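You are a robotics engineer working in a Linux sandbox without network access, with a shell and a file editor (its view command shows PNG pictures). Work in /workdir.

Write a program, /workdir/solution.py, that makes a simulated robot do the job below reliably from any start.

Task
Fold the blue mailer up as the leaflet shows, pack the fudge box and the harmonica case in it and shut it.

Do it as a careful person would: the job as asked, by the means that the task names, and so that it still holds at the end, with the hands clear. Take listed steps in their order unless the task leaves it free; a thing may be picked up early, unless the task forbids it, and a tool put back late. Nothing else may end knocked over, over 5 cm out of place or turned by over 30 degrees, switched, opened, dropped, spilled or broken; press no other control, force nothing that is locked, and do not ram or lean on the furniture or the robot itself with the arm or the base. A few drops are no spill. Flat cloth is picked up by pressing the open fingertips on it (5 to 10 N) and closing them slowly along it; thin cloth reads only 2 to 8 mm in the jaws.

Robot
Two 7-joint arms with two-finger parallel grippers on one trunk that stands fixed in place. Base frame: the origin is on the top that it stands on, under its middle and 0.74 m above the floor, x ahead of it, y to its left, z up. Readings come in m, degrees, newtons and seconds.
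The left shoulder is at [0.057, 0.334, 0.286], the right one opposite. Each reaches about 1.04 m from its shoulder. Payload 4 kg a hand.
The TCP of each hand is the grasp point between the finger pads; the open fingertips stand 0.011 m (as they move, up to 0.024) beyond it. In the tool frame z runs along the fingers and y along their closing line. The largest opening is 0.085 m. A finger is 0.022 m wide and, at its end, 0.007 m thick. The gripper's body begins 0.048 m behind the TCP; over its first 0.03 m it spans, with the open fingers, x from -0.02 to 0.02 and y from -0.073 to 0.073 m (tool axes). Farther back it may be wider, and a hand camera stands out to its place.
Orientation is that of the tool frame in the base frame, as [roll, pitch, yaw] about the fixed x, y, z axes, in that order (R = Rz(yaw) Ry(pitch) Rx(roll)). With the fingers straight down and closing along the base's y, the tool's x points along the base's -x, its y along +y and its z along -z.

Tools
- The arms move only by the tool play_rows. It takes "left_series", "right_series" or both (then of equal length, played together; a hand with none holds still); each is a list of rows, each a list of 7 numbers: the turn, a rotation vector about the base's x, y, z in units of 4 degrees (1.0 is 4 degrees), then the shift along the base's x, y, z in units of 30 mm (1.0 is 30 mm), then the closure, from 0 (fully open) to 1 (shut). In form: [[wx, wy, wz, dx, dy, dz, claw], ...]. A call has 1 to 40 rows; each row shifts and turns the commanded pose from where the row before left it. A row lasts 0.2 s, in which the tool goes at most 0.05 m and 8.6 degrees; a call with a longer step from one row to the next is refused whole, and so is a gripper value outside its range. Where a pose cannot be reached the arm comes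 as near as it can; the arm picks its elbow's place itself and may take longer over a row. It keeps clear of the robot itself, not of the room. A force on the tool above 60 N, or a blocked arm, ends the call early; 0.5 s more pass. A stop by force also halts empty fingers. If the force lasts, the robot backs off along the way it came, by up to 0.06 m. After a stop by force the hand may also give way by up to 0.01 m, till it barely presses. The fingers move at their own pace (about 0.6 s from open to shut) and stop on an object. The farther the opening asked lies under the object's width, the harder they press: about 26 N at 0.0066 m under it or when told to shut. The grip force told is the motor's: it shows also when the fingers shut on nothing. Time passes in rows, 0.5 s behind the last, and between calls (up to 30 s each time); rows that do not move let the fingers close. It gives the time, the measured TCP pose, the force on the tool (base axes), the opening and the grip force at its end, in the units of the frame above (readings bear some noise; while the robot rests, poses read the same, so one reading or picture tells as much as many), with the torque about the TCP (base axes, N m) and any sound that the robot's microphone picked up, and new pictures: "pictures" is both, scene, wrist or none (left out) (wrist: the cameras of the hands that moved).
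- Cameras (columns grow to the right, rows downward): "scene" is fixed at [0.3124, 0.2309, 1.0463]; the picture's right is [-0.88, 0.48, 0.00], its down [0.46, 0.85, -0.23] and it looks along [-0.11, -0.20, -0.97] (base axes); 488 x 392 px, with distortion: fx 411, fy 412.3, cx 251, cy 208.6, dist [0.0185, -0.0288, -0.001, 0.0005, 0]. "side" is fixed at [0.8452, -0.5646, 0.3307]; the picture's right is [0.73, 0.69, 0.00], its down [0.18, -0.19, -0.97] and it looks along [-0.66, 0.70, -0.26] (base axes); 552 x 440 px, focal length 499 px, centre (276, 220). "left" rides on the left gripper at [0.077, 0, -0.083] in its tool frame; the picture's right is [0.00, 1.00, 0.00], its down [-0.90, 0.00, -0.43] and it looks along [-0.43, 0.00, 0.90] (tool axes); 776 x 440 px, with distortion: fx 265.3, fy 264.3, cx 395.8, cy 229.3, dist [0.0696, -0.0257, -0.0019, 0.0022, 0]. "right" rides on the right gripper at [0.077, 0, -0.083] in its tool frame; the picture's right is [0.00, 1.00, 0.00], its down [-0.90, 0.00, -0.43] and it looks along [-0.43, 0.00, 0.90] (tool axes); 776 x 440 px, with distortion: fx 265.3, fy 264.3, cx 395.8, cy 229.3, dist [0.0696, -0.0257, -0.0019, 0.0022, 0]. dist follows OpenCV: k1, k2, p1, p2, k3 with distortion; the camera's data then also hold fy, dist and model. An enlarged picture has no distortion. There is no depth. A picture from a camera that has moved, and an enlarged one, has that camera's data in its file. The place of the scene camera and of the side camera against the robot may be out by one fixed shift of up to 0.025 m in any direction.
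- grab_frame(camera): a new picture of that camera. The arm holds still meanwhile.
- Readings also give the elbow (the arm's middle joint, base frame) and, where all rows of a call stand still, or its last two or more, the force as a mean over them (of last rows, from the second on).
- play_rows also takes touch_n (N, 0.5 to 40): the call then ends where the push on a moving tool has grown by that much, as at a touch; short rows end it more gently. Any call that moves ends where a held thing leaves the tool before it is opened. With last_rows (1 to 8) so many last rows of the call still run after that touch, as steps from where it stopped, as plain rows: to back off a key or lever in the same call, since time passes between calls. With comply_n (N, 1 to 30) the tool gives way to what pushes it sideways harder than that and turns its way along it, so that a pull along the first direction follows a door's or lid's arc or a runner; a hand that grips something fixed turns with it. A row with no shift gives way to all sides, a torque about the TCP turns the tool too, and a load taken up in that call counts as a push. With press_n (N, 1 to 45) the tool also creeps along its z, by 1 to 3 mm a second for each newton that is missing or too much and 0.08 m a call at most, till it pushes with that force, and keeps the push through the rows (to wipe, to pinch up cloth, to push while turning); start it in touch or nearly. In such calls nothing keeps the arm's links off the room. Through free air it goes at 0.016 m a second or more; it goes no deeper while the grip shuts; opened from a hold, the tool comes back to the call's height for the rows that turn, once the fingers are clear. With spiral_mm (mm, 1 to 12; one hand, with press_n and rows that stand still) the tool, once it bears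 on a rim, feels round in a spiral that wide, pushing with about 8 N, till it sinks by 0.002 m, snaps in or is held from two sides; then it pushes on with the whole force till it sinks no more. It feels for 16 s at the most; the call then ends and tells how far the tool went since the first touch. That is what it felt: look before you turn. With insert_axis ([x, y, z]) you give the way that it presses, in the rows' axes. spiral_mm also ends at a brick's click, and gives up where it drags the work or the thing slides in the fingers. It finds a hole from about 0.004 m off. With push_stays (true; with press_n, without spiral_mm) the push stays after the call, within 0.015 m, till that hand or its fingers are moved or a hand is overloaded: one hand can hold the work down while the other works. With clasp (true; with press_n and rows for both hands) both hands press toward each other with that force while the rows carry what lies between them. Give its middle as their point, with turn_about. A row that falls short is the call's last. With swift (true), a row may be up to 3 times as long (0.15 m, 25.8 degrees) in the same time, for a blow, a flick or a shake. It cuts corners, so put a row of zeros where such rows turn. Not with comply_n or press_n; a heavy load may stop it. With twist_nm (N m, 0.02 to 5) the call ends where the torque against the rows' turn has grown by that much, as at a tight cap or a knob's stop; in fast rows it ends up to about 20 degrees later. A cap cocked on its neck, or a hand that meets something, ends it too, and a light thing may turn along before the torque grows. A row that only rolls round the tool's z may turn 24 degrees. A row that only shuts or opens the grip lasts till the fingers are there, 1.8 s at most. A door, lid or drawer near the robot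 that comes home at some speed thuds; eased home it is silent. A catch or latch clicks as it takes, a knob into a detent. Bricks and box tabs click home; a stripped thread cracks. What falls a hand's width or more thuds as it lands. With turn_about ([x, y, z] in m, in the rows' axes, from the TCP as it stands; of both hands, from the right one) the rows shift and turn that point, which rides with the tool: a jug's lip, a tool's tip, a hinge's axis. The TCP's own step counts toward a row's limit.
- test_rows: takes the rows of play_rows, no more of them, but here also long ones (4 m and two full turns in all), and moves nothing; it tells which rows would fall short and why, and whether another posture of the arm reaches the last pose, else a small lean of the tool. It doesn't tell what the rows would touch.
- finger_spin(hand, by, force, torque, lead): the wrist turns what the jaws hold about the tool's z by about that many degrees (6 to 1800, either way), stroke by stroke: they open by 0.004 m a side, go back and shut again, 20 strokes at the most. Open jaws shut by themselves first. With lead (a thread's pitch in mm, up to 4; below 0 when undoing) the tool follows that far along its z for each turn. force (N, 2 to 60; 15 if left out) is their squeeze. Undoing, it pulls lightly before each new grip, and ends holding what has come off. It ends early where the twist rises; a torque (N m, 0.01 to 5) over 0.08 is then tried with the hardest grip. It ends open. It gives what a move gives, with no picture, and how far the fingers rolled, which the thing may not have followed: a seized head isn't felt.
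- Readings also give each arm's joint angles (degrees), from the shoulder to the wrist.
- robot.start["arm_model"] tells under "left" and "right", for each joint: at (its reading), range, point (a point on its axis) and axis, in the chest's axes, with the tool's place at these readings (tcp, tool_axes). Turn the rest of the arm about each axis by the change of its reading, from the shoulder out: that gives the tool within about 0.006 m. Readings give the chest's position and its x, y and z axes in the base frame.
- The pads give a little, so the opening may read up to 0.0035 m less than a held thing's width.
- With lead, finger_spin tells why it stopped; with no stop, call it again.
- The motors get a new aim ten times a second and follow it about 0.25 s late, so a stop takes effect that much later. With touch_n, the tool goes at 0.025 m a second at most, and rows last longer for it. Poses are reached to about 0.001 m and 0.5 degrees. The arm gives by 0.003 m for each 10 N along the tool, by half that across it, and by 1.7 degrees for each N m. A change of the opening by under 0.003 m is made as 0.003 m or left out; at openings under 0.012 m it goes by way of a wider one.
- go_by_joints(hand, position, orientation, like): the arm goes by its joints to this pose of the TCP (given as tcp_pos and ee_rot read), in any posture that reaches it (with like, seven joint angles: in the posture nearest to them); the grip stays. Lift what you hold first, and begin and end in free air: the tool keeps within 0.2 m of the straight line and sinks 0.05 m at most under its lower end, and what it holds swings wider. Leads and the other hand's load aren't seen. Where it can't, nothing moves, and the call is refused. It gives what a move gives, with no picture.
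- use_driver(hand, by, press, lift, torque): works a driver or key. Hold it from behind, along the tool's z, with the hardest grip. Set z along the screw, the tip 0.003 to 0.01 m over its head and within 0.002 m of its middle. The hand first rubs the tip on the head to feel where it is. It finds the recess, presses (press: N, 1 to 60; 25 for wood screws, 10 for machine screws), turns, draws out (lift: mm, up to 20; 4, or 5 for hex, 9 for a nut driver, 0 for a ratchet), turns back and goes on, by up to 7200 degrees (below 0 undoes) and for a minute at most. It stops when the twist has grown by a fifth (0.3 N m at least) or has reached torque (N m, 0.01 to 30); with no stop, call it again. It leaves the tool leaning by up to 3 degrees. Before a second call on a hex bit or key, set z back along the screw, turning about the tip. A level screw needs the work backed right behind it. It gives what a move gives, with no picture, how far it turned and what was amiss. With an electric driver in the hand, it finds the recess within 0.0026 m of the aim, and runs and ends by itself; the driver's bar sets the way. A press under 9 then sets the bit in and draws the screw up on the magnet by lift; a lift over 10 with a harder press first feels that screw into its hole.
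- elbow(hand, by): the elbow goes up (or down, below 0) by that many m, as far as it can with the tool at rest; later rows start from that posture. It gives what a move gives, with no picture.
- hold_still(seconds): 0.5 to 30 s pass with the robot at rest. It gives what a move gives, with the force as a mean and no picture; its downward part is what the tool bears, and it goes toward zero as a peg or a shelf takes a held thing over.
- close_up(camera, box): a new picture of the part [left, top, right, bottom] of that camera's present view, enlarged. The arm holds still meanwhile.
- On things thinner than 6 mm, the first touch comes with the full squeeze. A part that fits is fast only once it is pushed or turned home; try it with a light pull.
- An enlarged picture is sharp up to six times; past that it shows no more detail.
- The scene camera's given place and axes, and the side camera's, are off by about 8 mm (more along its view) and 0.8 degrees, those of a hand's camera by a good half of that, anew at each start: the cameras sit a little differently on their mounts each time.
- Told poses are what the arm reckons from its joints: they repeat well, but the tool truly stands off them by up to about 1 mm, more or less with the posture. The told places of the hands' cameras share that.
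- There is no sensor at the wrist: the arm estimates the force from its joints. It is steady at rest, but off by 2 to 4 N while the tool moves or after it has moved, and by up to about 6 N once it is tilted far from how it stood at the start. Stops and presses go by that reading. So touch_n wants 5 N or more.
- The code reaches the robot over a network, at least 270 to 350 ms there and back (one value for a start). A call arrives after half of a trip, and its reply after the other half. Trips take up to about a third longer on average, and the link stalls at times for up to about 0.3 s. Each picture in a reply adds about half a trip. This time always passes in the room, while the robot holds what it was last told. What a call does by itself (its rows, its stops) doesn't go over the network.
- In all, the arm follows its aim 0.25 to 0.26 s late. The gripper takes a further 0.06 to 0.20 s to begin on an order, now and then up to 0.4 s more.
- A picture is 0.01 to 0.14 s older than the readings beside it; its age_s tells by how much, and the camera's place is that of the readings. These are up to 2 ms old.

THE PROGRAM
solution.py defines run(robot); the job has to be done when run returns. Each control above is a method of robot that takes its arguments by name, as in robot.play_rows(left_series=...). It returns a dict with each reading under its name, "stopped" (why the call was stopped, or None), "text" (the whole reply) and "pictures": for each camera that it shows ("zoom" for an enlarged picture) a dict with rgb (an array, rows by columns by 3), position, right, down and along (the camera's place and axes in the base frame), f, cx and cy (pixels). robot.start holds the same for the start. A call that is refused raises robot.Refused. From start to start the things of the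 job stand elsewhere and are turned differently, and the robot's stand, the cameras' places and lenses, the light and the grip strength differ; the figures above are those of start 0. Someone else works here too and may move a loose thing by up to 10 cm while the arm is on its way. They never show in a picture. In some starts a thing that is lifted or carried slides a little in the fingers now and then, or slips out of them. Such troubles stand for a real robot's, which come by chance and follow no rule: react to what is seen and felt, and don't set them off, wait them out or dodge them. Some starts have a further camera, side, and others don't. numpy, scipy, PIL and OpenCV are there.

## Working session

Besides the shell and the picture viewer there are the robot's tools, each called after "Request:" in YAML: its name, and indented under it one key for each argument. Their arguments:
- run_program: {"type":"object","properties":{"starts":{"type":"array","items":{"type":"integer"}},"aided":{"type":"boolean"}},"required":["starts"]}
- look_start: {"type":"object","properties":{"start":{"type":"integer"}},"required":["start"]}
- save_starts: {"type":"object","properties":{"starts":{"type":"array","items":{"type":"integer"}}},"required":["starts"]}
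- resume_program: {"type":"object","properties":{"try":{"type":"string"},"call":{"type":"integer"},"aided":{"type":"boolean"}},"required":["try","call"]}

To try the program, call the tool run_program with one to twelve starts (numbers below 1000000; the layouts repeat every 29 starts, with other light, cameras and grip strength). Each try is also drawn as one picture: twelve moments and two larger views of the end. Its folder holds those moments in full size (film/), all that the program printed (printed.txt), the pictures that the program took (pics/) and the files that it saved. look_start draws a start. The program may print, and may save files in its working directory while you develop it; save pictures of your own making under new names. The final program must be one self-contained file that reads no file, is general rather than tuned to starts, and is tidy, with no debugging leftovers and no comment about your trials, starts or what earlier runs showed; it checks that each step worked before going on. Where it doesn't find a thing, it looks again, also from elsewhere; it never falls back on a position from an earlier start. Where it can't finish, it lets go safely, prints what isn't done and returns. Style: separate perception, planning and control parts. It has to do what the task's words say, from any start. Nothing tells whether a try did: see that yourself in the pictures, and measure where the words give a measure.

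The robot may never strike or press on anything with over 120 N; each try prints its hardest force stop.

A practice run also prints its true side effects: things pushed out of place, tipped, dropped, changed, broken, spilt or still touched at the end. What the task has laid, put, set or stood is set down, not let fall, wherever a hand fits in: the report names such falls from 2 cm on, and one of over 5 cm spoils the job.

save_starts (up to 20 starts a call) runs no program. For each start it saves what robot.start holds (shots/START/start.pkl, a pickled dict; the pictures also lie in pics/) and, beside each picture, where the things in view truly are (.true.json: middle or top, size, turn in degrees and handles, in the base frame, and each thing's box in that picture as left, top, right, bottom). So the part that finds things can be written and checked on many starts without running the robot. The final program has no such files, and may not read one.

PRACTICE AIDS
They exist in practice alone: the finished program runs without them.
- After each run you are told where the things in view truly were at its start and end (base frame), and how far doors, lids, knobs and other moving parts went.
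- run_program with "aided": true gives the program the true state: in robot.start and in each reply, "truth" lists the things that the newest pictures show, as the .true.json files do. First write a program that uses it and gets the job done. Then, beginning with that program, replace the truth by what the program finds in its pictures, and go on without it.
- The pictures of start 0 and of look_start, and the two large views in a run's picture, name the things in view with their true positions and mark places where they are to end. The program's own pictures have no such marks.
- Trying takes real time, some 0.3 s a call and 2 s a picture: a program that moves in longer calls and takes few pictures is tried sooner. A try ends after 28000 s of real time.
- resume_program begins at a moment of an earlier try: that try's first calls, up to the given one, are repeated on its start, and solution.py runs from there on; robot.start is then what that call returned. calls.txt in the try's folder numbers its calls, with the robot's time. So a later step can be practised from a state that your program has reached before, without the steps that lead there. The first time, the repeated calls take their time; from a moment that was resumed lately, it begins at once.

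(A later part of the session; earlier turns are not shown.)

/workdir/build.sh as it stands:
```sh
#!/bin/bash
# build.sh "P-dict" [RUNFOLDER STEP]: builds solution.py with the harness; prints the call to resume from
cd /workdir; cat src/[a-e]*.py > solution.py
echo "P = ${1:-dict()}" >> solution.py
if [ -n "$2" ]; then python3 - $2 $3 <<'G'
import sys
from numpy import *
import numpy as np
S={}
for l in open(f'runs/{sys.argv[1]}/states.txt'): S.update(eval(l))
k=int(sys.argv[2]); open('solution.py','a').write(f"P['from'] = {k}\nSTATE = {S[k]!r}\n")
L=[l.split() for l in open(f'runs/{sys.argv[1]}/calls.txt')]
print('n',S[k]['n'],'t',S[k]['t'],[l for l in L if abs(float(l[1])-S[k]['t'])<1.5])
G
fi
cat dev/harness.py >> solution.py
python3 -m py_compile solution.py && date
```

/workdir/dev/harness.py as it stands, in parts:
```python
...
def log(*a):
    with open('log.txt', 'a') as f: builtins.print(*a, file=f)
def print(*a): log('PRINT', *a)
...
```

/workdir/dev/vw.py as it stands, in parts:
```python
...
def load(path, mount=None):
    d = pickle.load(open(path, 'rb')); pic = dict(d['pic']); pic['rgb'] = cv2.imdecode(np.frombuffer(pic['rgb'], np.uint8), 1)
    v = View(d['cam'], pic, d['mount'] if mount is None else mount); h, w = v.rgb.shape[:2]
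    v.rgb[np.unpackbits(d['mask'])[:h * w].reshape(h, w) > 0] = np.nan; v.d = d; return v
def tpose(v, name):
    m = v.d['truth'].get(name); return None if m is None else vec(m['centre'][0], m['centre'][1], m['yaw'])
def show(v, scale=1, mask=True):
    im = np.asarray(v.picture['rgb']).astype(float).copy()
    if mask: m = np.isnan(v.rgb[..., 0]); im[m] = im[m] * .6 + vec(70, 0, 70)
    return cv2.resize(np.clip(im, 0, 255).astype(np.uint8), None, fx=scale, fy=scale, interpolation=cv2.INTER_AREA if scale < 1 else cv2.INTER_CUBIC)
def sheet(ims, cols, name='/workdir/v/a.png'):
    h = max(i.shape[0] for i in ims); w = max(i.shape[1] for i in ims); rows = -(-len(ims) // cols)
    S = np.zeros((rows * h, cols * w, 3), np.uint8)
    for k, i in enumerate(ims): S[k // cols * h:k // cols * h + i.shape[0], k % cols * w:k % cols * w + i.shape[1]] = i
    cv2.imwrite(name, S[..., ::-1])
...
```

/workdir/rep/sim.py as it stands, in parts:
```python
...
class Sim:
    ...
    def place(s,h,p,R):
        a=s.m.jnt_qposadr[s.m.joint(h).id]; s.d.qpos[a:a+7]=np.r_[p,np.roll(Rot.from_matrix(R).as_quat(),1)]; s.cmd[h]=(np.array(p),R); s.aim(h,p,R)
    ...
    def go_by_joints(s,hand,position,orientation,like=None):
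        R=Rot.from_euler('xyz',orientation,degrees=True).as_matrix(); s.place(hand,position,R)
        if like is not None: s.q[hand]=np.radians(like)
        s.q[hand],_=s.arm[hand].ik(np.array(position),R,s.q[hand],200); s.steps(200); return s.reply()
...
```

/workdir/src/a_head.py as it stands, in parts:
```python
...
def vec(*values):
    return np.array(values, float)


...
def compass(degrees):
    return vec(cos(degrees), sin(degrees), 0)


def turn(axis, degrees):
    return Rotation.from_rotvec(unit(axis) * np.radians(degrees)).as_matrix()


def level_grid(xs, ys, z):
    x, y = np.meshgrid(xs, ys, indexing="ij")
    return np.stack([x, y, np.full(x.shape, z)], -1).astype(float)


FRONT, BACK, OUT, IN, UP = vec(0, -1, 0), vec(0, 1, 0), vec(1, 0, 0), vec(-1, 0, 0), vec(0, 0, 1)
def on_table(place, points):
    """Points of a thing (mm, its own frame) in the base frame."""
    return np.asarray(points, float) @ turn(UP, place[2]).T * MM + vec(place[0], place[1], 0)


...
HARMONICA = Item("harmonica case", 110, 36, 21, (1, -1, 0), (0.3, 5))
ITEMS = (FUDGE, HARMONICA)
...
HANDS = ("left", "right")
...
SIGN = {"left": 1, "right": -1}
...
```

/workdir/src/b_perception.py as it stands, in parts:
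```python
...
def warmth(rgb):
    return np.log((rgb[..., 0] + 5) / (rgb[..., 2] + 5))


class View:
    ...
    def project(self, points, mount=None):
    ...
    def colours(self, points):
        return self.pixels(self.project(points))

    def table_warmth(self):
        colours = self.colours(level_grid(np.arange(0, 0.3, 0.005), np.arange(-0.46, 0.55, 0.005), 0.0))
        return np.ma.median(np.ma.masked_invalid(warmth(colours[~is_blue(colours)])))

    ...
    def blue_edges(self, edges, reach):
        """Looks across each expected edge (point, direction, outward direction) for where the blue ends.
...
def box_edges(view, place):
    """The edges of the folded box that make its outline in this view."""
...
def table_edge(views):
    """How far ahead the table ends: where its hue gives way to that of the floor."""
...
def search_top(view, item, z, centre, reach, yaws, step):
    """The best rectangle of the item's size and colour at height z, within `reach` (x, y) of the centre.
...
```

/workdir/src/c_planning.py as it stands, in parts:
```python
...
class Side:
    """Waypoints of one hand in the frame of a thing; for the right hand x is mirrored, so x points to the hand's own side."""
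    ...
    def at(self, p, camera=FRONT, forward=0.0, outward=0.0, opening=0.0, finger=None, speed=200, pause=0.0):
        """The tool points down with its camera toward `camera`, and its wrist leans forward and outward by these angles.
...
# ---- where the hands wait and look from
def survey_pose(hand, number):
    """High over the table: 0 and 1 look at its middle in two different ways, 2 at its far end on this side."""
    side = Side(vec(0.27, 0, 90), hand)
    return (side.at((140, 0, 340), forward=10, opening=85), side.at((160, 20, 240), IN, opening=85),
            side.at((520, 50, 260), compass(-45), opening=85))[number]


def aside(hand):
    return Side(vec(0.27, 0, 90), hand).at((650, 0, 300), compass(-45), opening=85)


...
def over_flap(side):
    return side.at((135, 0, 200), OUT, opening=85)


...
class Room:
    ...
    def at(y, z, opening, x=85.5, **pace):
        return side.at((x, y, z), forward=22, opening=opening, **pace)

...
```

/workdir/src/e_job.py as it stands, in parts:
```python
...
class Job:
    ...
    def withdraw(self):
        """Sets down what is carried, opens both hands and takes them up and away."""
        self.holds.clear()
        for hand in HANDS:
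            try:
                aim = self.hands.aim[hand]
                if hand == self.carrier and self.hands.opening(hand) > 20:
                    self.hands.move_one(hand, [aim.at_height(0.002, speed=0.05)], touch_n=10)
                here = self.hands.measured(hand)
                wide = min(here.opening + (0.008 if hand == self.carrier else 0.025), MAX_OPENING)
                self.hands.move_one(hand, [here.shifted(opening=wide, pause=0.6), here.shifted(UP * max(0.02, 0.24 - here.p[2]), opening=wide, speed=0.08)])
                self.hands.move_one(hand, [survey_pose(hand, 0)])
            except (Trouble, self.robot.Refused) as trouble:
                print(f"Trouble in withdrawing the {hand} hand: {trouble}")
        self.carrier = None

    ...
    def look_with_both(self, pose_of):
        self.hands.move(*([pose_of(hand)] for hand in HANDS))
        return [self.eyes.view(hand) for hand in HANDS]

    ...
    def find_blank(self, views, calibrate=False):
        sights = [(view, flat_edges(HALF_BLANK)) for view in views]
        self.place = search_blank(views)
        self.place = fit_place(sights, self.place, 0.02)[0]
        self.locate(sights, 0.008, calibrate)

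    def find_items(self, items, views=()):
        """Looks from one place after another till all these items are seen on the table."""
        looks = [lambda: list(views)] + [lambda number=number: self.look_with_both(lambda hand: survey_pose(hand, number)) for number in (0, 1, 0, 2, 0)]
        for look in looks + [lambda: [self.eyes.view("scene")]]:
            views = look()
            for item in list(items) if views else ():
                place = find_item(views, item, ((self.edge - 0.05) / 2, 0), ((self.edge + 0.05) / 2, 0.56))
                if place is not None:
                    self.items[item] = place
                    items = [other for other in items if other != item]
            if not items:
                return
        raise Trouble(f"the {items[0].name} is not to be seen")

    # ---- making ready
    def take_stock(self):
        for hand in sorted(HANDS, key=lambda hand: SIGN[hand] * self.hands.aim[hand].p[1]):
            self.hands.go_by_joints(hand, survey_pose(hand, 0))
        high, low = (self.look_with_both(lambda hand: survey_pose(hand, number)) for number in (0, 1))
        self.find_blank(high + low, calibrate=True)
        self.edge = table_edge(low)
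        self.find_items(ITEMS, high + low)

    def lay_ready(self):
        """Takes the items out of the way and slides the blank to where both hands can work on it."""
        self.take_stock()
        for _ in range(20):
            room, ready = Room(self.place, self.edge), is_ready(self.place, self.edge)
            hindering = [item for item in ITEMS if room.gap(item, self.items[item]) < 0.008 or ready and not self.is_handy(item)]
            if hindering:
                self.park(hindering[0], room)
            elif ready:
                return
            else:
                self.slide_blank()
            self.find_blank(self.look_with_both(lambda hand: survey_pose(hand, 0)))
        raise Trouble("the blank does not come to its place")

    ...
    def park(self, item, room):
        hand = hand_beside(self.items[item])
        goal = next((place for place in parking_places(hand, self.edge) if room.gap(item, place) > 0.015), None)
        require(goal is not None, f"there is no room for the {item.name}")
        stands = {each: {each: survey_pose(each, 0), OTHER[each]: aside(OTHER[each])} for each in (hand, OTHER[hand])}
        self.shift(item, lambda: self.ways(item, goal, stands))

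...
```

```bash
cd /workdir; cat > lg.sh <<'E'
#!/bin/bash
# compact log
grep -v "view[0-9]* right" runs/$1/log.txt | uniq | awk '!(/^     fit/ && prev ~ /^     fit/) {if (prev != "") print prev} {prev=$0} END {print prev}' | cut -c1-${2:-230}
E
chmod +x lg.sh; ./lg.sh 050_start2; ./lg.sh 050_start3
```

```text
== 0 laying the blank ready #0 t=0
  #4 view1 left M=226,34,2/107/0 
  #7 view3 left M=226,34,2/107/0 
     fit (228.1,34.2,106.1) share 0.98 err(2.1,0.2,-0.9)
     fudge (172.5,-296.0,89.0) err(-1.5,2.0,-1.0) v1:0.16(172.4,-298.0,89.0) v2:0.22(172.4,-297.0,90.0) v3:0.04 v4:0.23(172.5,-296.0,89.0)
     harmo (252.6,398.8,86.0) err(6.6,-7.2,-1.0) v1:0.40(252.6,398.8,86.0) v2:0.31(252.1,376.0,97.0) v3:0.28(252.0,401.9,86.0) v4:0.01
     edge 0.3748961066003551 mounts {'left': [-2.7, 0.8, -1.3, -2.2, -6.9, 14.3], 'right': [-1.6, -2.2, -7.1, -2.9, -4.3, 16.6]} q [[34, -3, -7, 120, 0, 62, 49], [37, -3, -4, 121, 0, 62, 49]]
  #13 view5 left M=279,14,2/105/0 
     fit (280.4,13.6,104.3) share 0.98 err(1.4,-0.4,-0.7)
  #19 view7 left M=294,8,2/95/0 
     fit (295.2,7.6,93.9) share 0.98 err(1.2,-0.4,-1.1)
   #22 test_rows: every row is in reach
     fudge (174.4,-297.0,89.0) err(0.4,1.0,-1.0) v9:0.27(174.4,-297.0,89.0)
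  #33 view10 left M=294,8,2/95/0 
     fit (295.3,7.5,93.9) share 0.98 err(1.3,-0.5,-1.1)
== 1 lifting the front wall #34 t=98
  #37 view12 left M=294,8,2/95/0 
     fit (294.5,12.2,93.8) share 0.95 err(0.5,4.2,-1.2)
  #41 view13 left M=292,9,2/95/0 FW=65
     bare the front wall: blue 0.00 seen 0.69
== 2 creasing the back wall #41 t=131
  #53 view14 left M=269,8,2/90/0 BW=46
     fit (268.2,7.8,89.3) share 1.00 err(-0.8,-0.2,-0.7)
     bare the lid: blue 0.00 seen 1.00
== end #53 t=172 M=269,8,2/90/0 BW=46 {'fudge box': [0.264, -0.32, 0.011], 'harmonica case': [0.246, 0.406, 0.011]}
== 0 laying the blank ready #0 t=0
  #4 view1 left M=205,-25,2/116/0 
  #7 view3 left M=205,-25,2/116/0 
     fit (205.6,-24.9,115.7) share 0.99 err(0.6,0.1,-0.3)
     fudge (167.9,-402.2,65.0) err(-2.1,0.8,0.0) v1:0.18(168.8,-402.6,65.0) v2:0.32(169.2,-401.7,65.0) v3:0.06 v4:0.33(167.9,-402.2,65.0)
     harmo (198.4,247.9,167.0) err(2.4,-2.1,0.0) v1:0.50(198.4,247.9,167.0) v2:0.28(200.0,241.0,0.0) v3:0.42(196.9,246.1,164.0) v4:0.00
     edge 0.3740045634290971 mounts {'left': [0.8, -2.3, -2.0, -1.2, -15.5, 5.3], 'right': [2.3, -1.5, -5.1, -9.3, -2.6, 8.0]} q [[32, -3, -10, 121, 0, 62, 49], [42, -3, 1, 121, 0, 62, 48]]
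   #11 test_rows: every row is in reach
     harmo (193.8,250.8,166.0) err(-2.2,0.8,-1.0) v5:0.63(193.8,250.8,166.0)
  #22 view6 left M=205,-25,2/116/0 
     fit (205.7,-25.1,115.7) share 0.99 err(0.7,-0.1,-0.3)
  #28 view8 left M=281,8,2/117/0 
     fit (281.8,6.7,116.7) share 0.96 err(0.8,-1.3,-0.3)
  #34 view10 left M=291,12,2/100/0 
     fit (291.8,10.7,99.7) share 0.98 err(0.8,-1.3,-0.3)
   #37 test_rows: every row is in reach
     fudge (168.1,-406.7,65.0) err(-1.9,-3.7,0.0) v12:0.35(168.1,-406.7,65.0)
  #48 view13 left M=291,12,2/100/0 
     fit (291.5,10.6,99.7) share 0.99 err(0.5,-1.4,-0.3)
== 1 lifting the front wall #49 t=142
  #52 view15 left M=291,12,2/100/0 
     fit (291.5,12.8,99.5) share 0.92 err(0.5,0.8,-0.5)
  #56 view16 left M=290,12,2/100/0 FW=65
     bare the front wall: blue 0.00 seen 0.86
== 2 creasing the back wall #56 t=176
  #68 view17 left M=268,11,2/90/0 
     fit (268.6,10.5,89.6) share 1.00 err(0.6,-0.5,-0.4)
     bare the lid: blue 0.00 seen 1.00
== end #68 t=219 M=268,11,2/90/0  {'fudge box': [0.261, -0.322, 0.011], 'harmonica case': [0.267, 0.32, 0.011]}
```

```bash
cd /workdir; python3 - <<'E'
p='src/c_planning.py'; s=open(p).read()
a=s.index('def survey_pose'); b=s.index('def aside')
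s=s[:a]+'''def survey_pose(hand, number=0):
    """High over the table: 0, 1 and 2 look at its middle in different ways, 3 at its far end on this side."""
    side = Side(vec(0.27, 0, 90), hand)
    return (side.at((140, 0, 340), forward=10, opening=85), side.at((160, 20, 240), IN, opening=85), over_flap(side),
            side.at((520, 50, 260), compass(-45), opening=85))[number]


'''+s[b:]
open(p,'w').write(s)
p='src/e_job.py'; s=open(p).read()
s=s.replace("for number in (0, 1, 0, 2, 0)]","for number in (0, 1, 0, 3, 0)]")
a=s.index('    def take_stock'); b=s.index('    def lay_ready')
s=s[:a]+'''    def survey(self):
        """Finds the flat blank. Seeing it in several ways also tells how each camera sits on its hand."""
        views = [view for number in (2, 0, 1) for view in self.look_with_both(lambda hand: survey_pose(hand, number))]
        self.find_blank(views, calibrate=True)
        return views[2:]

    def take_stock(self):
        for hand in sorted(HANDS, key=lambda hand: SIGN[hand] * self.hands.aim[hand].p[1]):
            self.hands.go_by_joints(hand, survey_pose(hand))
        views = self.survey()
        self.edge = table_edge(views[2:])
        self.find_items(ITEMS, views)

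'''+s[b:]
s=s.replace('''            elif ready:
                return
''','''            elif ready:
                self.survey()
                return
''')
s=s.replace("survey_pose(hand, 0)","survey_pose(hand)").replace("survey_pose(each, 0)","survey_pose(each)")
s=s.replace("self.look_with_both(lambda hand: survey_pose(hand))","self.look_with_both(survey_pose)")
open(p,'w').write(s)
E
./build.sh "dict(tries=1,lenient=1,txt=300,live=1,moves=1)"
```

```text
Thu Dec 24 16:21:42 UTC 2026
```

Request:
run_program:
  starts: [12,6]
  aided: true

```text
start 12: the program ran to its end; ended at 651 s after 198 calls; force stops 0; side effects: none; picture: runs/051_start12/film.png
truly, at the start (base frame, m): blue mailer middle [0.217, -0.021, 0.002], turned 88.0 degrees; fudge box middle [0.185, -0.355, 0.011], turned 39.0 degrees; blue mailer inside top [0.213, -0.021, 0.003], turned 88.0 degrees; harmonica case middle [0.286, 0.326, 0.011], turned 147.0 degrees; blue mailer left front ear middle [0.299, -0.132, 0.002], turned to -0.0 degrees (shut 90.0, open 0.0); blue mailer right front ear middle [0.305, 0.085, 0.002], turned to -0.0 degrees (shut 90.0, open 0.0); blue mailer left inner wall middle [0.212, -0.213, 0.002], turned to 0.0 degrees (shut 90.0, open 0.0); blue mailer left wall top middle [0.213, -0.178, 0.002], turned to 0.0 degrees (shut 90.0, open 0.0); blue mailer right inner wall middle [0.223, 0.171, 0.002], turned to 0.0 degrees (shut 90.0, open 0.0); blue mailer right wall top middle [0.222, 0.136, 0.002], turned to 0.0 degrees (shut 90.0, open 0.0); blue mailer right outer wall middle [0.221, 0.1, 0.002], turned to -0.0 degrees (shut 90.0, open 0.0); blue mailer front wall middle [0.303, -0.024, 0.002], turned to 0.0 degrees (shut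 90.0, open 0.0); blue mailer left outer wall middle [0.214, -0.142, 0.002], turned to -0.0 degrees (shut 90.0, open 0.0); blue mailer right back ear middle [0.135, 0.09, 0.002], turned to 0.0 degrees (shut 90.0, open 0.0); blue mailer left back ear middle [0.129, -0.127, 0.002], turned to 0.0 degrees (shut 90.0, open 0.0)
truly, at the end (base frame, m): blue mailer middle [0.258, 0.01, 0.002], turned 88.0 degrees; fudge box middle [0.261, 0.01, 0.014], turned 88.0 degrees; blue mailer inside top [0.254, 0.01, 0.003], turned 88.0 degrees; harmonica case middle [0.254, 0.01, 0.035], turned 88.0 degrees; blue mailer tuck flap middle [0.188, 0.013, 0.189], turned to 55.7 degrees (shut 90.0, open 0.0); blue mailer right lid wing middle [0.212, 0.085, 0.124], turned to 100.0 degrees (shut 90.0, open 0.0); blue mailer left lid wing middle [0.206, -0.061, 0.124], turned to 100.0 degrees (shut 90.0, open 0.0); blue mailer lid middle [0.187, 0.013, 0.116], turned to -17.5 degrees (shut 90.0, open 0.0); blue mailer right wall top middle [0.261, 0.095, 0.067], turned to 86.4 degrees (shut 90.0, open 0.0); blue mailer left wall top middle [0.254, -0.075, 0.067], turned to 90.6 degrees (shut 90.0, open 0.0); blue mailer right outer wall middle [0.261, 0.099, 0.034], turned to 89.6 degrees (shut 90.0, open 0.0); blue mailer right inner wall middle [0.26, 0.091, 0.035], turned to 92.9 degrees (shut 90.0, open 0.0); blue mailer left outer wall middle [0.254, -0.078, 0.034], turned to 89.6 degrees (shut 90.0, open 0.0); blue mailer right front ear middle [0.291, 0.094, 0.033], turned to 89.5 degrees (shut 90.0, open 0.0); blue mailer left inner wall middle [0.255, -0.071, 0.035], turned to 88.8 degrees (shut 90.0, open 0.0); blue mailer right back ear middle [0.23, 0.096, 0.033], turned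 to 89.5 degrees (shut 90.0, open 0.0)
truly, parts that move: blue mailer left front ear turns from 90 (shut) to 0 (open) degrees: -0 at the start, -17.1 to 122.1 on the way, 89.5 at the end; blue mailer right front ear turns from 90 (shut) to 0 (open) degrees: -0 at the start, -17.1 to 125.9 on the way, 89.5 at the end; blue mailer left inner wall turns from 90 (shut) to 0 (open) degrees: 0 at the start, 0 to 135.8 on the way, 88.8 at the end; blue mailer left wall top turns from 90 (shut) to 0 (open) degrees: 0 at the start, -0.5 to 94.7 on the way, 90.6 at the end; blue mailer right inner wall turns from 90 (shut) to 0 (open) degrees: 0 at the start, 0 to 132.9 on the way, 92.9 at the end; blue mailer right wall top turns from 90 (shut) to 0 (open) degrees: 0 at the start, 0 to 89.4 on the way, 86.4 at the end; blue mailer right outer wall turns from 90 (shut) to 0 (open) degrees: -0 at the start, -0.1 to 90.4 on the way, 89.6 at the end; blue mailer front wall turns from 90 (shut) to 0 (open) degrees: 0 at the start, -6.6 to 143.1 on the way, 89.9 at the end

start 6: the program ran to its end; ended at 523 s after 148 calls; force stops 0; side effects: none; picture: runs/051_start6/film.png
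truly, at the start (base frame, m): blue mailer middle [0.166, 0.154, 0.002], turned 88.0 degrees; fudge box middle [0.069, -0.172, 0.011], turned -34.0 degrees; blue mailer inside top [0.162, 0.154, 0.003], turned 88.0 degrees; harmonica case middle [0.257, 0.479, 0.011], turned 123.0 degrees; blue mailer left front ear middle [0.247, 0.042, 0.002], turned to -0.0 degrees (shut 90.0, open 0.0); blue mailer front wall middle [0.252, 0.151, 0.002], turned to 0.0 degrees (shut 90.0, open 0.0); blue mailer left outer wall middle [0.162, 0.033, 0.002], turned to -0.0 degrees (shut 90.0, open 0.0); blue mailer left wall top middle [0.161, -0.003, 0.002], turned to 0.0 degrees (shut 90.0, open 0.0); blue mailer right front ear middle [0.255, 0.26, 0.002], turned to -0.0 degrees (shut 90.0, open 0.0); blue mailer left inner wall middle [0.16, -0.038, 0.002], turned to 0.0 degrees (shut 90.0, open 0.0); blue mailer right outer wall middle [0.17, 0.275, 0.002], turned to -0.0 degrees (shut 90.0, open 0.0); blue mailer left back ear middle [0.077, 0.048, 0.002], turned to 0.0 degrees (shut 90.0, open 0.0); blue mailer back wall middle [0.079, 0.157, 0.002], turned to -0.0 degrees (shut 90.0, open 0.0); blue mailer right wall top middle [0.171, 0.311, 0.002], turned to 0.0 degrees (shut 90.0, open 0.0); blue mailer right inner wall middle [0.173, 0.346, 0.002], turned to 0.0 degrees (shut 90.0, open 0.0); blue mailer right back ear middle [0.085, 0.266, 0.002], turned to 0.0 degrees (shut 90.0, open 0.0)
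truly, at the end (base frame, m): blue mailer middle [0.264, 0.006, 0.002], turned 89.0 degrees; fudge box middle [0.265, -0.32, 0.011], turned 4.0 degrees; blue mailer inside top [0.26, 0.006, 0.003], turned 89.0 degrees; harmonica case middle [0.257, 0.479, 0.011], turned 123.0 degrees; blue mailer tuck flap middle [0.21, 0.007, 0.2], turned to 0.9 degrees (shut 90.0, open 0.0); blue mailer right lid wing middle [0.212, 0.108, 0.119], turned to -0.3 degrees (shut 90.0, open 0.0); blue mailer left lid wing middle [0.208, -0.094, 0.119], turned to -0.1 degrees (shut 90.0, open 0.0); blue mailer lid middle [0.21, 0.007, 0.119], turned to -0.2 degrees (shut 90.0, open 0.0); blue mailer right wall top middle [0.266, 0.092, 0.066], turned to 93.4 degrees (shut 90.0, open 0.0); blue mailer left wall top middle [0.262, -0.079, 0.066], turned to 93.0 degrees (shut 90.0, open 0.0); blue mailer right outer wall middle [0.266, 0.095, 0.034], turned to 89.6 degrees (shut 90.0, open 0.0); blue mailer right inner wall middle [0.266, 0.088, 0.034], turned to 85.9 degrees (shut 90.0, open 0.0); blue mailer left outer wall middle [0.262, -0.082, 0.034], turned to 89.6 degrees (shut 90.0, open 0.0); blue mailer right front ear middle [0.296, 0.091, 0.032], turned to 89.5 degrees (shut 90.0, open 0.0); blue mailer left inner wall middle [0.262, -0.075, 0.034], turned to 86.3 degrees (shut 90.0, open 0.0); blue mailer right back ear middle [0.236, 0.092, 0.033], turned to 89.5 degrees (shut 90.0, open 0.0)
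truly, parts that move: blue mailer left front ear turns from 90 (shut) to 0 (open) degrees: -0 at the start, -19.1 to 121.6 on the way, 89.5 at the end; blue mailer front wall turns from 90 (shut) to 0 (open) degrees: 0 at the start, -6.6 to 144.1 on the way, 90.4 at the end; blue mailer left outer wall turns from 90 (shut) to 0 (open) degrees: -0 at the start, -0.2 to 90.4 on the way, 89.6 at the end; blue mailer left wall top turns from 90 (shut) to 0 (open) degrees: 0 at the start, -0.5 to 94.2 on the way, 93 at the end; blue mailer right front ear turns from 90 (shut) to 0 (open) degrees: -0 at the start, -19.1 to 123.2 on the way, 89.5 at the end; blue mailer left inner wall turns from 90 (shut) to 0 (open) degrees: 0 at the start, 0 to 134.8 on the way, 86.3 at the end; blue mailer right outer wall turns from 90 (shut) to 0 (open) degrees: -0 at the start, -0.1 to 90.4 on the way, 89.6 at the end; blue mailer left back ear turns from 90 (shut) to 0 (open) degrees: 0 at the start, -19.8 to 132 on the way, 89.5 at the end
```

```bash
cd /workdir; ./lg.sh 051_start12 170 | sed -n '/^== 3/,$p' | sed 's/^  *//'; echo; ./lg.sh 051_start6 170 | sed -n '/^== 9/,$p'
```

```text
== 3 standing the back wall up #59 t=181
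#62 t=206 L l[0,-2,-1]w0.0 r[-2,1,30]w0.0 M=269,11,2/90/0 BW=82 LBE=-5
#64 view21 left M=269,11,2/90/0 RBE=-5
fit (269.2,10.7,89.6) share 1.00 err(0.2,-0.3,-0.4)
bare the back wall: blue 0.00 seen 1.00
== 4 standing the front wall up #64 t=208
#65 t=211 R l[0,-2,0]w85.2 r[0,2,-1]w85.2 M=269,11,2/90/0 
#66 t=215 R l[0,-2,0]w85.2 r[-5,0,28]w62.1 M=269,11,2/90/0 
#68 t=231 L l[2,0,0]w0.0 r[-4,-1,28]w62.1 M=268,12,2/90/0 FW=83 LFE=-8 RFE=-8
#70 view22 left M=269,12,2/90/0 
fit (268.9,11.1,89.7) share 1.00 err(-0.1,-0.9,-0.3)
bare the front wall: blue 0.00 seen 1.00
== 5 turning in the left ears #70 t=234
#72 view23 left M=269,12,2/90/0 
fit (269.0,10.9,89.7) share 1.00 err(0.0,-1.1,-0.3)
#77 t=274 L l[1,-2,-1]w0.0 r[-4,-1,28]w62.1 M=269,12,2/90/0 BW=74 FW=77 RBE=89 RFE=86
#79 view24 left M=269,12,2/90/0 
fit (269.3,11.2,89.6) share 1.00 err(0.3,-0.8,-0.4)
bare the front ear: blue 0.00 seen 1.00
bare the back ear: blue 0.00 seen 1.00
== 6 turning in the right ears #79 t=276
#80 t=282 L l[0,2,30]w62.1 r[-4,-1,27]w62.1 M=269,12,2/90/0 
#82 t=286 R l[-2,-5,31]w62.7 r[0,2,-1]w85.2 M=269,12,2/90/0 
fit (269.2,12.7,89.4) share 1.00 err(0.2,0.7,-0.6)
#89 t=327 R l[-1,-4,31]w62.4 r[0,2,-2]w0.0 M=269,12,2/90/0 LBE=88 LFE=84
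fit (269.7,13.0,89.3) share 1.00 err(0.7,1.0,-0.7)
bare the front ear: blue 0.00 seen 1.00
bare the back ear: blue 0.00 seen 1.00
== 7 rolling in the left side wall #91 t=329
#93 t=344 R l[-1,-3,31]w62.4 r[1,0,20]w3.3 M=269,12,2/90/0 BW=90 FW=90 LBE=91 LFE=91
#95 t=348 L l[0,-1,0]w85.2 r[1,3,25]w3.3 M=270,12,2/89/0 
#97 view27 left M=270,12,2/89/0 
fit (270.3,12.0,88.9) share 1.00 err(0.3,-0.0,-0.1)
#99 t=368 L l[1,-6,0]w2.7 r[2,0,24]w3.3 M=271,11,2/89/0 RIW=70 ROW=9 RWT=10
#103 t=391 L l[3,-2,14]w16.8 r[0,-2,25]w3.3 M=271,12,2/89/0 RFE=90 RIW=112 ROW=90 RWT=62
#104 t=393 L l[3,2,14]w9.3 r[0,-2,25]w3.3 M=271,12,2/89/0 RWT=67
#105 play_rows: heard: click, click
#105 t=394 L l[1,0,26]w13.2 r[0,-2,24]w3.3 M=271,12,2/89/0 RIW=94 RWT=87
#106 t=396 L l[3,4,27]w9.6 r[0,-2,25]w3.3 M=271,12,2/89/0 
#107 t=397 L l[4,4,19]w9.6 r[0,-2,25]w3.3 M=271,12,2/89/0 
== 8 rolling in the right side wall #107 t=397
#108 t=400 R l[4,1,14]w9.6 r[0,2,-4]w30.0 M=271,10,2/89/0 LBE=88 LFE=84
fit (271.2,10.9,88.9) share 1.00 err(0.2,0.9,-0.1)
#112 t=420 R l[2,4,18]w9.6 r[0,5,0]w3.3 M=271,12,2/90/0 LIW=71 LOW=8 LWT=10
#116 t=442 R l[2,1,16]w9.3 r[2,4,14]w15.9 M=271,10,2/89/0 LFE=90 LIW=124 LOW=90 LWT=48
#117 t=444 R l[2,1,15]w9.3 r[2,0,13]w9.3 M=271,10,2/89/0 LIW=122 LWT=58
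#118 t=446 R l[4,0,18]w9.3 r[-3,-2,24]w13.2 M=271,10,2/89/0 LIW=110 LWT=69
#119 t=448 R l[4,2,18]w9.3 r[-1,-3,38]w10.5 M=271,10,2/89/0 
#120 t=450 R l[4,2,19]w9.3 r[1,-4,39]w9.6 M=271,10,2/89/0 LIW=103 LWT=77
#121 play_rows: heard: click, click
#121 t=452 R l[4,2,20]w9.3 r[-1,-1,39]w13.5 M=271,10,2/89/0 LIW=86 LWT=94
#122 t=454 R l[1,2,23]w9.3 r[1,-5,46]w9.6 M=271,10,2/89/0 RIW=91
#123 t=455 R l[7,1,10]w9.3 r[0,-6,27]w9.6 M=271,10,2/89/0 RWT=89
== 9 turning in the left lid wing #123 t=455
#124 t=458 L l[3,-1,1]w30.3 r[0,3,28]w9.6 M=271,14,3/88/1 
#125 t=461 R l[3,-1,1]w30.3 r[1,4,-2]w30.3 M=267,11,2/89/0 
#127 view29 left M=267,11,2/89/0 
fit (266.0,11.2,88.4) share 0.76 err(-1.0,0.2,-0.6)
#129 t=469 R l[1,-2,0]w85.2 r[-1,2,12]w9.6 M=268,11,2/89/0 
#131 t=483 L l[2,-1,2]w0.0 r[-1,4,12]w9.6 M=266,12,2/89/0 RLW=100
#133 view31 left M=267,12,2/89/0 
bare the wing: blue 0.00 seen 1.00
== 10 turning in the right lid wing #134 t=489
#135 t=494 L l[2,3,14]w9.6 r[0,4,14]w9.6 M=267,12,2/89/0 
#136 t=498 R l[2,3,14]w9.6 r[-1,3,-1]w85.2 M=267,12,2/89/0 LWT=91
#138 t=512 R l[1,1,11]w9.6 r[2,3,-1]w0.0 M=265,10,2/88/0 LLW=100
bare the wing: blue 0.00 seen 1.00
== 11 creasing the tuck #141 t=518
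== 12 packing the fudge box #144 t=538
#145 t=541 L l[1,-1,0]w84.9 r[0,4,-2]w39.6 M=265,10,2/88/0 LIW=89 RWT=86 TF=57
#147 view33 left M=265,10,2/88/0 
fit (263.7,9.5,88.0) share 0.76 err(-1.3,-0.5,0.0)
#150 test_rows: every row is in reach
#151 t=549 R l[0,-2,1]w84.9 r[2,1,-1]w72.0 M=265,10,2/88/0 lid=-17
fudge (264.0,-320.1,4.0) err(1.0,-0.1,0.0) v35:0.40(264.0,-320.1,4.0)
#153 t=551 R l[0,-2,1]w84.9 r[0,2,0]w72.0 M=265,10,2/88/0 
#154 t=553 R l[0,-3,1]w84.9 r[0,2,0]w72.0 M=265,10,2/88/0 
#155 t=555 R l[0,-2,1]w84.9 r[-1,2,-2]w50.1 M=265,10,2/88/0 
#156 t=559 R l[0,-2,1]w84.9 r[2,0,-2]w50.1 M=265,10,2/88/0 
#157 t=561 R l[0,-3,1]w84.9 r[1,2,-2]w50.1 M=265,10,2/88/0 
#158 t=564 R l[0,-3,1]w84.9 r[0,2,-2]w72.3 M=265,10,2/88/0 
#160 t=567 R l[0,-3,1]w84.9 r[0,1,-1]w72.3 M=265,10,2/88/0 
fudge (253.9,-161.3,-2.0) err(-0.1,-0.3,0.0) v36:0.61(253.9,-161.3,-2.0)
#162 t=569 R l[0,-2,1]w84.9 r[1,1,-1]w72.0 M=265,10,2/88/0 
#163 t=571 R l[0,-3,1]w84.9 r[0,0,0]w72.0 M=265,10,2/88/0 
#164 t=573 R l[0,-3,1]w84.9 r[0,0,-3]w50.1 M=265,10,2/88/0 
#165 t=579 R l[0,-2,1]w84.9 r[2,0,0]w50.1 M=263,9,3/88/1 
#166 t=585 R l[0,-3,1]w84.9 r[2,2,-1]w82.8 M=258,10,2/88/0 
fudge (261.8,10.5,88.0) err(0.8,0.5,0.0) v37:0.83(261.8,10.5,88.0)
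== 13 packing the harmonica case #169 t=589
#171 view38 left M=258,10,2/88/0 
fit (255.9,10.0,87.7) share 0.77 err(-2.1,0.0,-0.3)
#175 test_rows: every row is in reach
#176 t=600 L l[1,-1,-1]w58.5 r[0,3,0]w82.8 M=258,10,2/88/0 
#177 view40 left M=258,10,2/88/0 
harmo (289.1,323.7,147.0) err(3.1,-2.3,0.0) v40:0.55(289.1,323.7,147.0)
#178 t=602 L l[0,-1,0]w58.5 r[0,3,-1]w82.8 M=258,10,2/88/0 
#179 t=604 L l[1,-2,1]w58.5 r[0,3,-1]w82.8 M=258,10,2/88/0 
#180 t=606 L l[0,-1,-1]w36.0 r[0,3,-1]w82.8 M=258,10,2/88/0 
#181 t=610 L l[1,0,0]w36.0 r[0,3,-1]w82.8 M=258,10,2/88/0 
#182 t=611 L l[1,0,1]w36.0 r[0,3,-1]w82.8 M=258,10,2/88/0 
#183 t=614 L l[0,-1,-1]w57.9 r[0,3,-1]w82.8 M=258,10,2/88/0 
#185 t=617 L l[1,0,1]w57.9 r[0,3,0]w82.8 M=258,10,2/88/0 
#186 view41 left M=258,10,2/88/0 
harmo (258.7,180.1,-3.0) err(1.7,0.1,-1.0) v41:0.58(258.7,180.1,-3.0)
#187 t=620 L l[1,-1,0]w57.9 r[0,3,-1]w82.8 M=258,10,2/88/0 
#188 t=622 L l[0,0,1]w57.9 r[0,3,-1]w82.8 M=258,10,2/88/0 
#189 t=624 L l[0,-1,-1]w36.0 r[0,3,-1]w82.8 M=258,10,2/88/0 
#190 t=630 L l[1,-1,1]w36.0 r[0,3,-1]w82.8 M=258,10,2/88/0 
#191 t=635 L l[2,-3,0]w85.2 r[0,3,-1]w82.8 M=258,10,2/88/0 
harmo None v42:-1.00
PRINT Trouble in packing the harmonica case: the harmonica case is not in the box
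PRINT Not done: packing the harmonica case, shutting the lid, pushing the box back from the table's edge.
== end #198 t=651 M=258,10,2/88/0 LIW=89 LLW=100 LOW=90 LWT=91 lid=-18 RBE=90 RFE=90 RIW=93 RLW=100 ROW=90 RWT=86 TF=56 {'fudge box': [0.261, 0.01, 0.014], 'harmonica cas

== 9 turning in the left lid wing #139 t=505
  #140 t=509 L l[1,0,-1]w30.4 r[-4,4,32]w9.7 M=269,9,3/90/1 
  #141 t=512 R l[1,0,-1]w30.4 r[0,0,1]w30.4 M=264,6,2/89/0 
  #143 view33 left M=264,6,2/89/0 
     fit (265.0,6.6,86.1) share 0.42 err(1.0,0.6,-2.9)
PRINT Trouble in turning in the left lid wing: the mailer is not where it was
PRINT Not done: turning in the left lid wing, turning in the right lid wing, creasing the tuck, packing the fudge box, packing the harmonica case, shutting the lid, pushi
== end #148 t=522 M=264,6,2/89/0 LIW=86 LOW=90 LWT=93 RBE=90 RFE=90 RIW=86 ROW=90 RWT=93 {'fudge box': [0.265, -0.32, 0.011], 'harmonica case': [0.257, 0.479, 0.011]}
```

```bash
cd /workdir; cat > /tmp/bx.py <<'E'
exec(open('/workdir/dev/vw.py').read().split("if __name__")[0])
def overlay(v,edges,place,sc=1):
    im=show(v,sc,False); E=(on_table(place,edges[0]),*(edges[1:]@turn(UP,place[2]).T)); seen,uv,_=v.blue_edges(E,.002)
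    for s,u in zip(seen,v.project(E[0])):
        if np.abs(u).max()<2000: cv2.circle(im,tuple(int(x) for x in (u+.5)*sc),1,(0,255,0) if s else (255,0,0),-1)
    return im
if __name__=='__main__':
    ims=[]
    for f,k in (('051_start6',33),('051_start6',34),('051_start12',38),('051_start12',42)):
        v=load(f'runs/{f}/view{k:03d}.pkl'); p=tpose(v,'blue mailer'); ims.append(overlay(v,box_edges(v,p),p))
    sheet(ims,2)
E
python3 /tmp/bx.py
```

```text
(no output)
```

View /workdir/v/a.png

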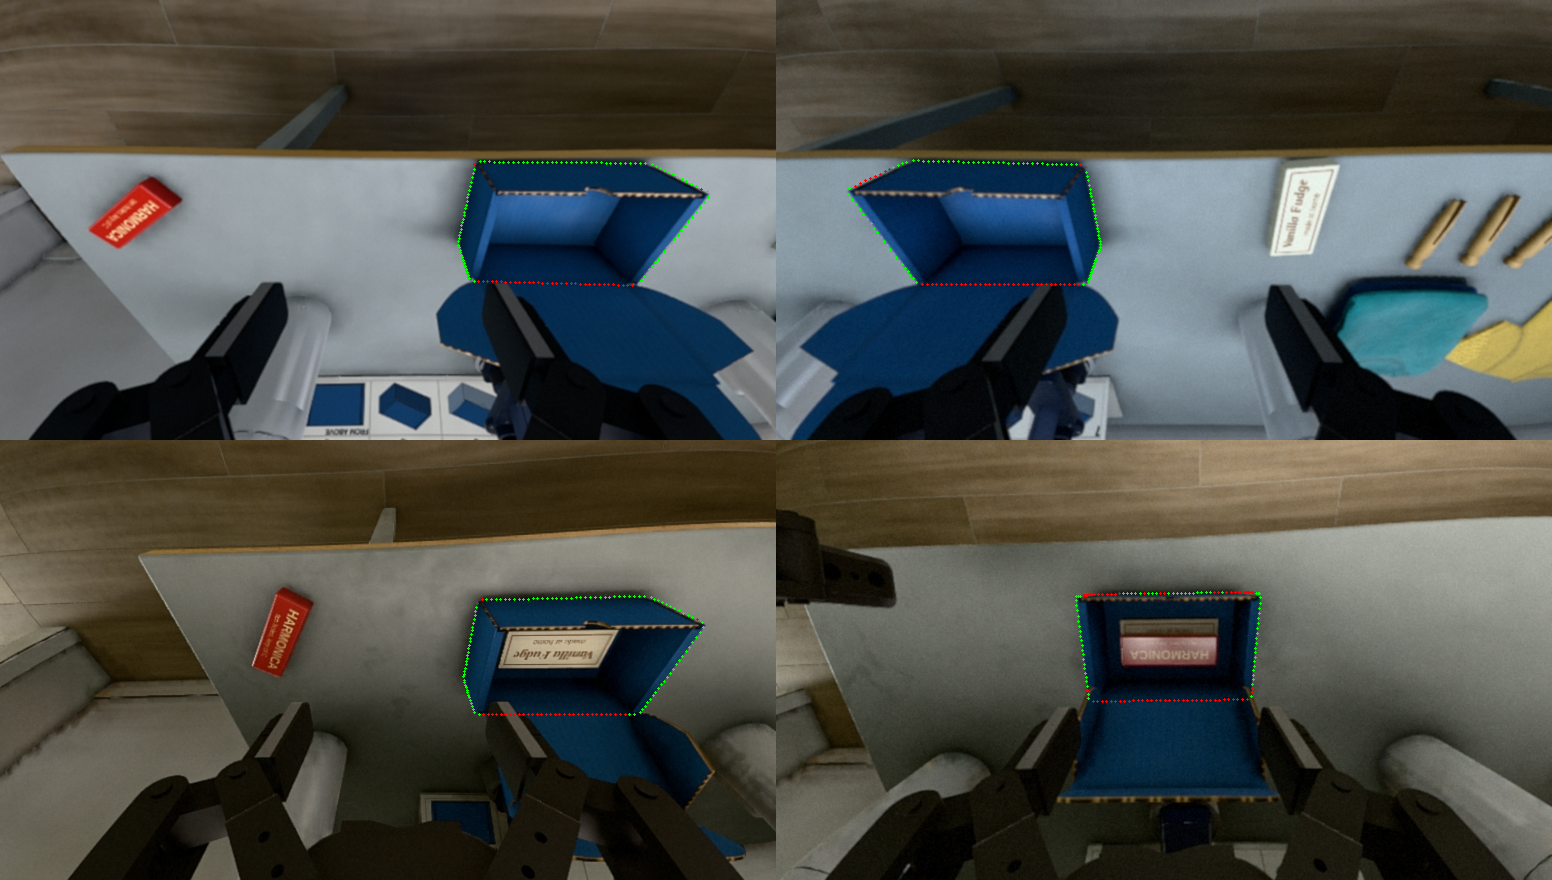

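```bash
cd /workdir; cat > /tmp/g.py <<'E'
exec(open('/workdir/dev/vw.py').read().split("if __name__")[0])
v=load('runs/051_start12/view042.pkl'); p=tpose(v,'harmonica case')
c=v.colours(on_table(p,level_grid(np.linspace(-50,50,8),np.linspace(-15,15,3),45))); print(c.round().reshape(8,-1)); print(v.table_warmth(), warmth(c).round(2).T)
for lo in (.3,0.05,-.1):
    it=HARMONICA._replace(warmth=(lo,5)); r,_=search_top(v,it,.045,p[:2],(.03,.03),range(0,180,6),.003); print(lo,search_top(v,it,.045,r[:2],(.008,.008),r[2]+np.arange(-6,6.1),.001),p)
E
python3 /tmp/g.py; python3 dev/vw.py 051_start12 35,36,37,40,41,42 0.66 3
```

```text
[[ 86.  46.  38. 146. 113. 110. 106.  59.  56.]
 [ 92.  51.  42. 153. 122. 115. 120.  75.  70.]
 [ 98.  55.  48. 142. 109. 100. 119.  72.  68.]
 [100.  53.  48. 140. 106.  96. 123.  76.  72.]
 [104.  62.  57. 152. 122. 111. 124.  75.  73.]
 [136. 101.  95. 168. 139. 129. 123.  74.  72.]
 [143. 107. 103. 167. 137. 127. 123.  72.  70.]
 [125.  85.  80. 131.  93.  87. 105.  48.  43.]]
0.07486969 [[0.74 0.72 0.67 0.68 0.57 0.34 0.32 0.43]
 [0.28 0.27 0.34 0.36 0.3  0.26 0.26 0.39]
 [0.59 0.51 0.53 0.51 0.5  0.51 0.53 0.83]]
0.3 (array([ 0.2  , -0.042, -6.   ]), np.float64(-1.0)) [ 0.254  0.01  88.   ]
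0.05 (array([ 0.254,  0.01 , 87.   ]), np.float64(0.1528610997164985)) [ 0.254  0.01  88.   ]
-0.1 (array([ 0.254,  0.01 , 87.   ]), np.float64(0.1528610997164985)) [ 0.254  0.01  88.   ]
```

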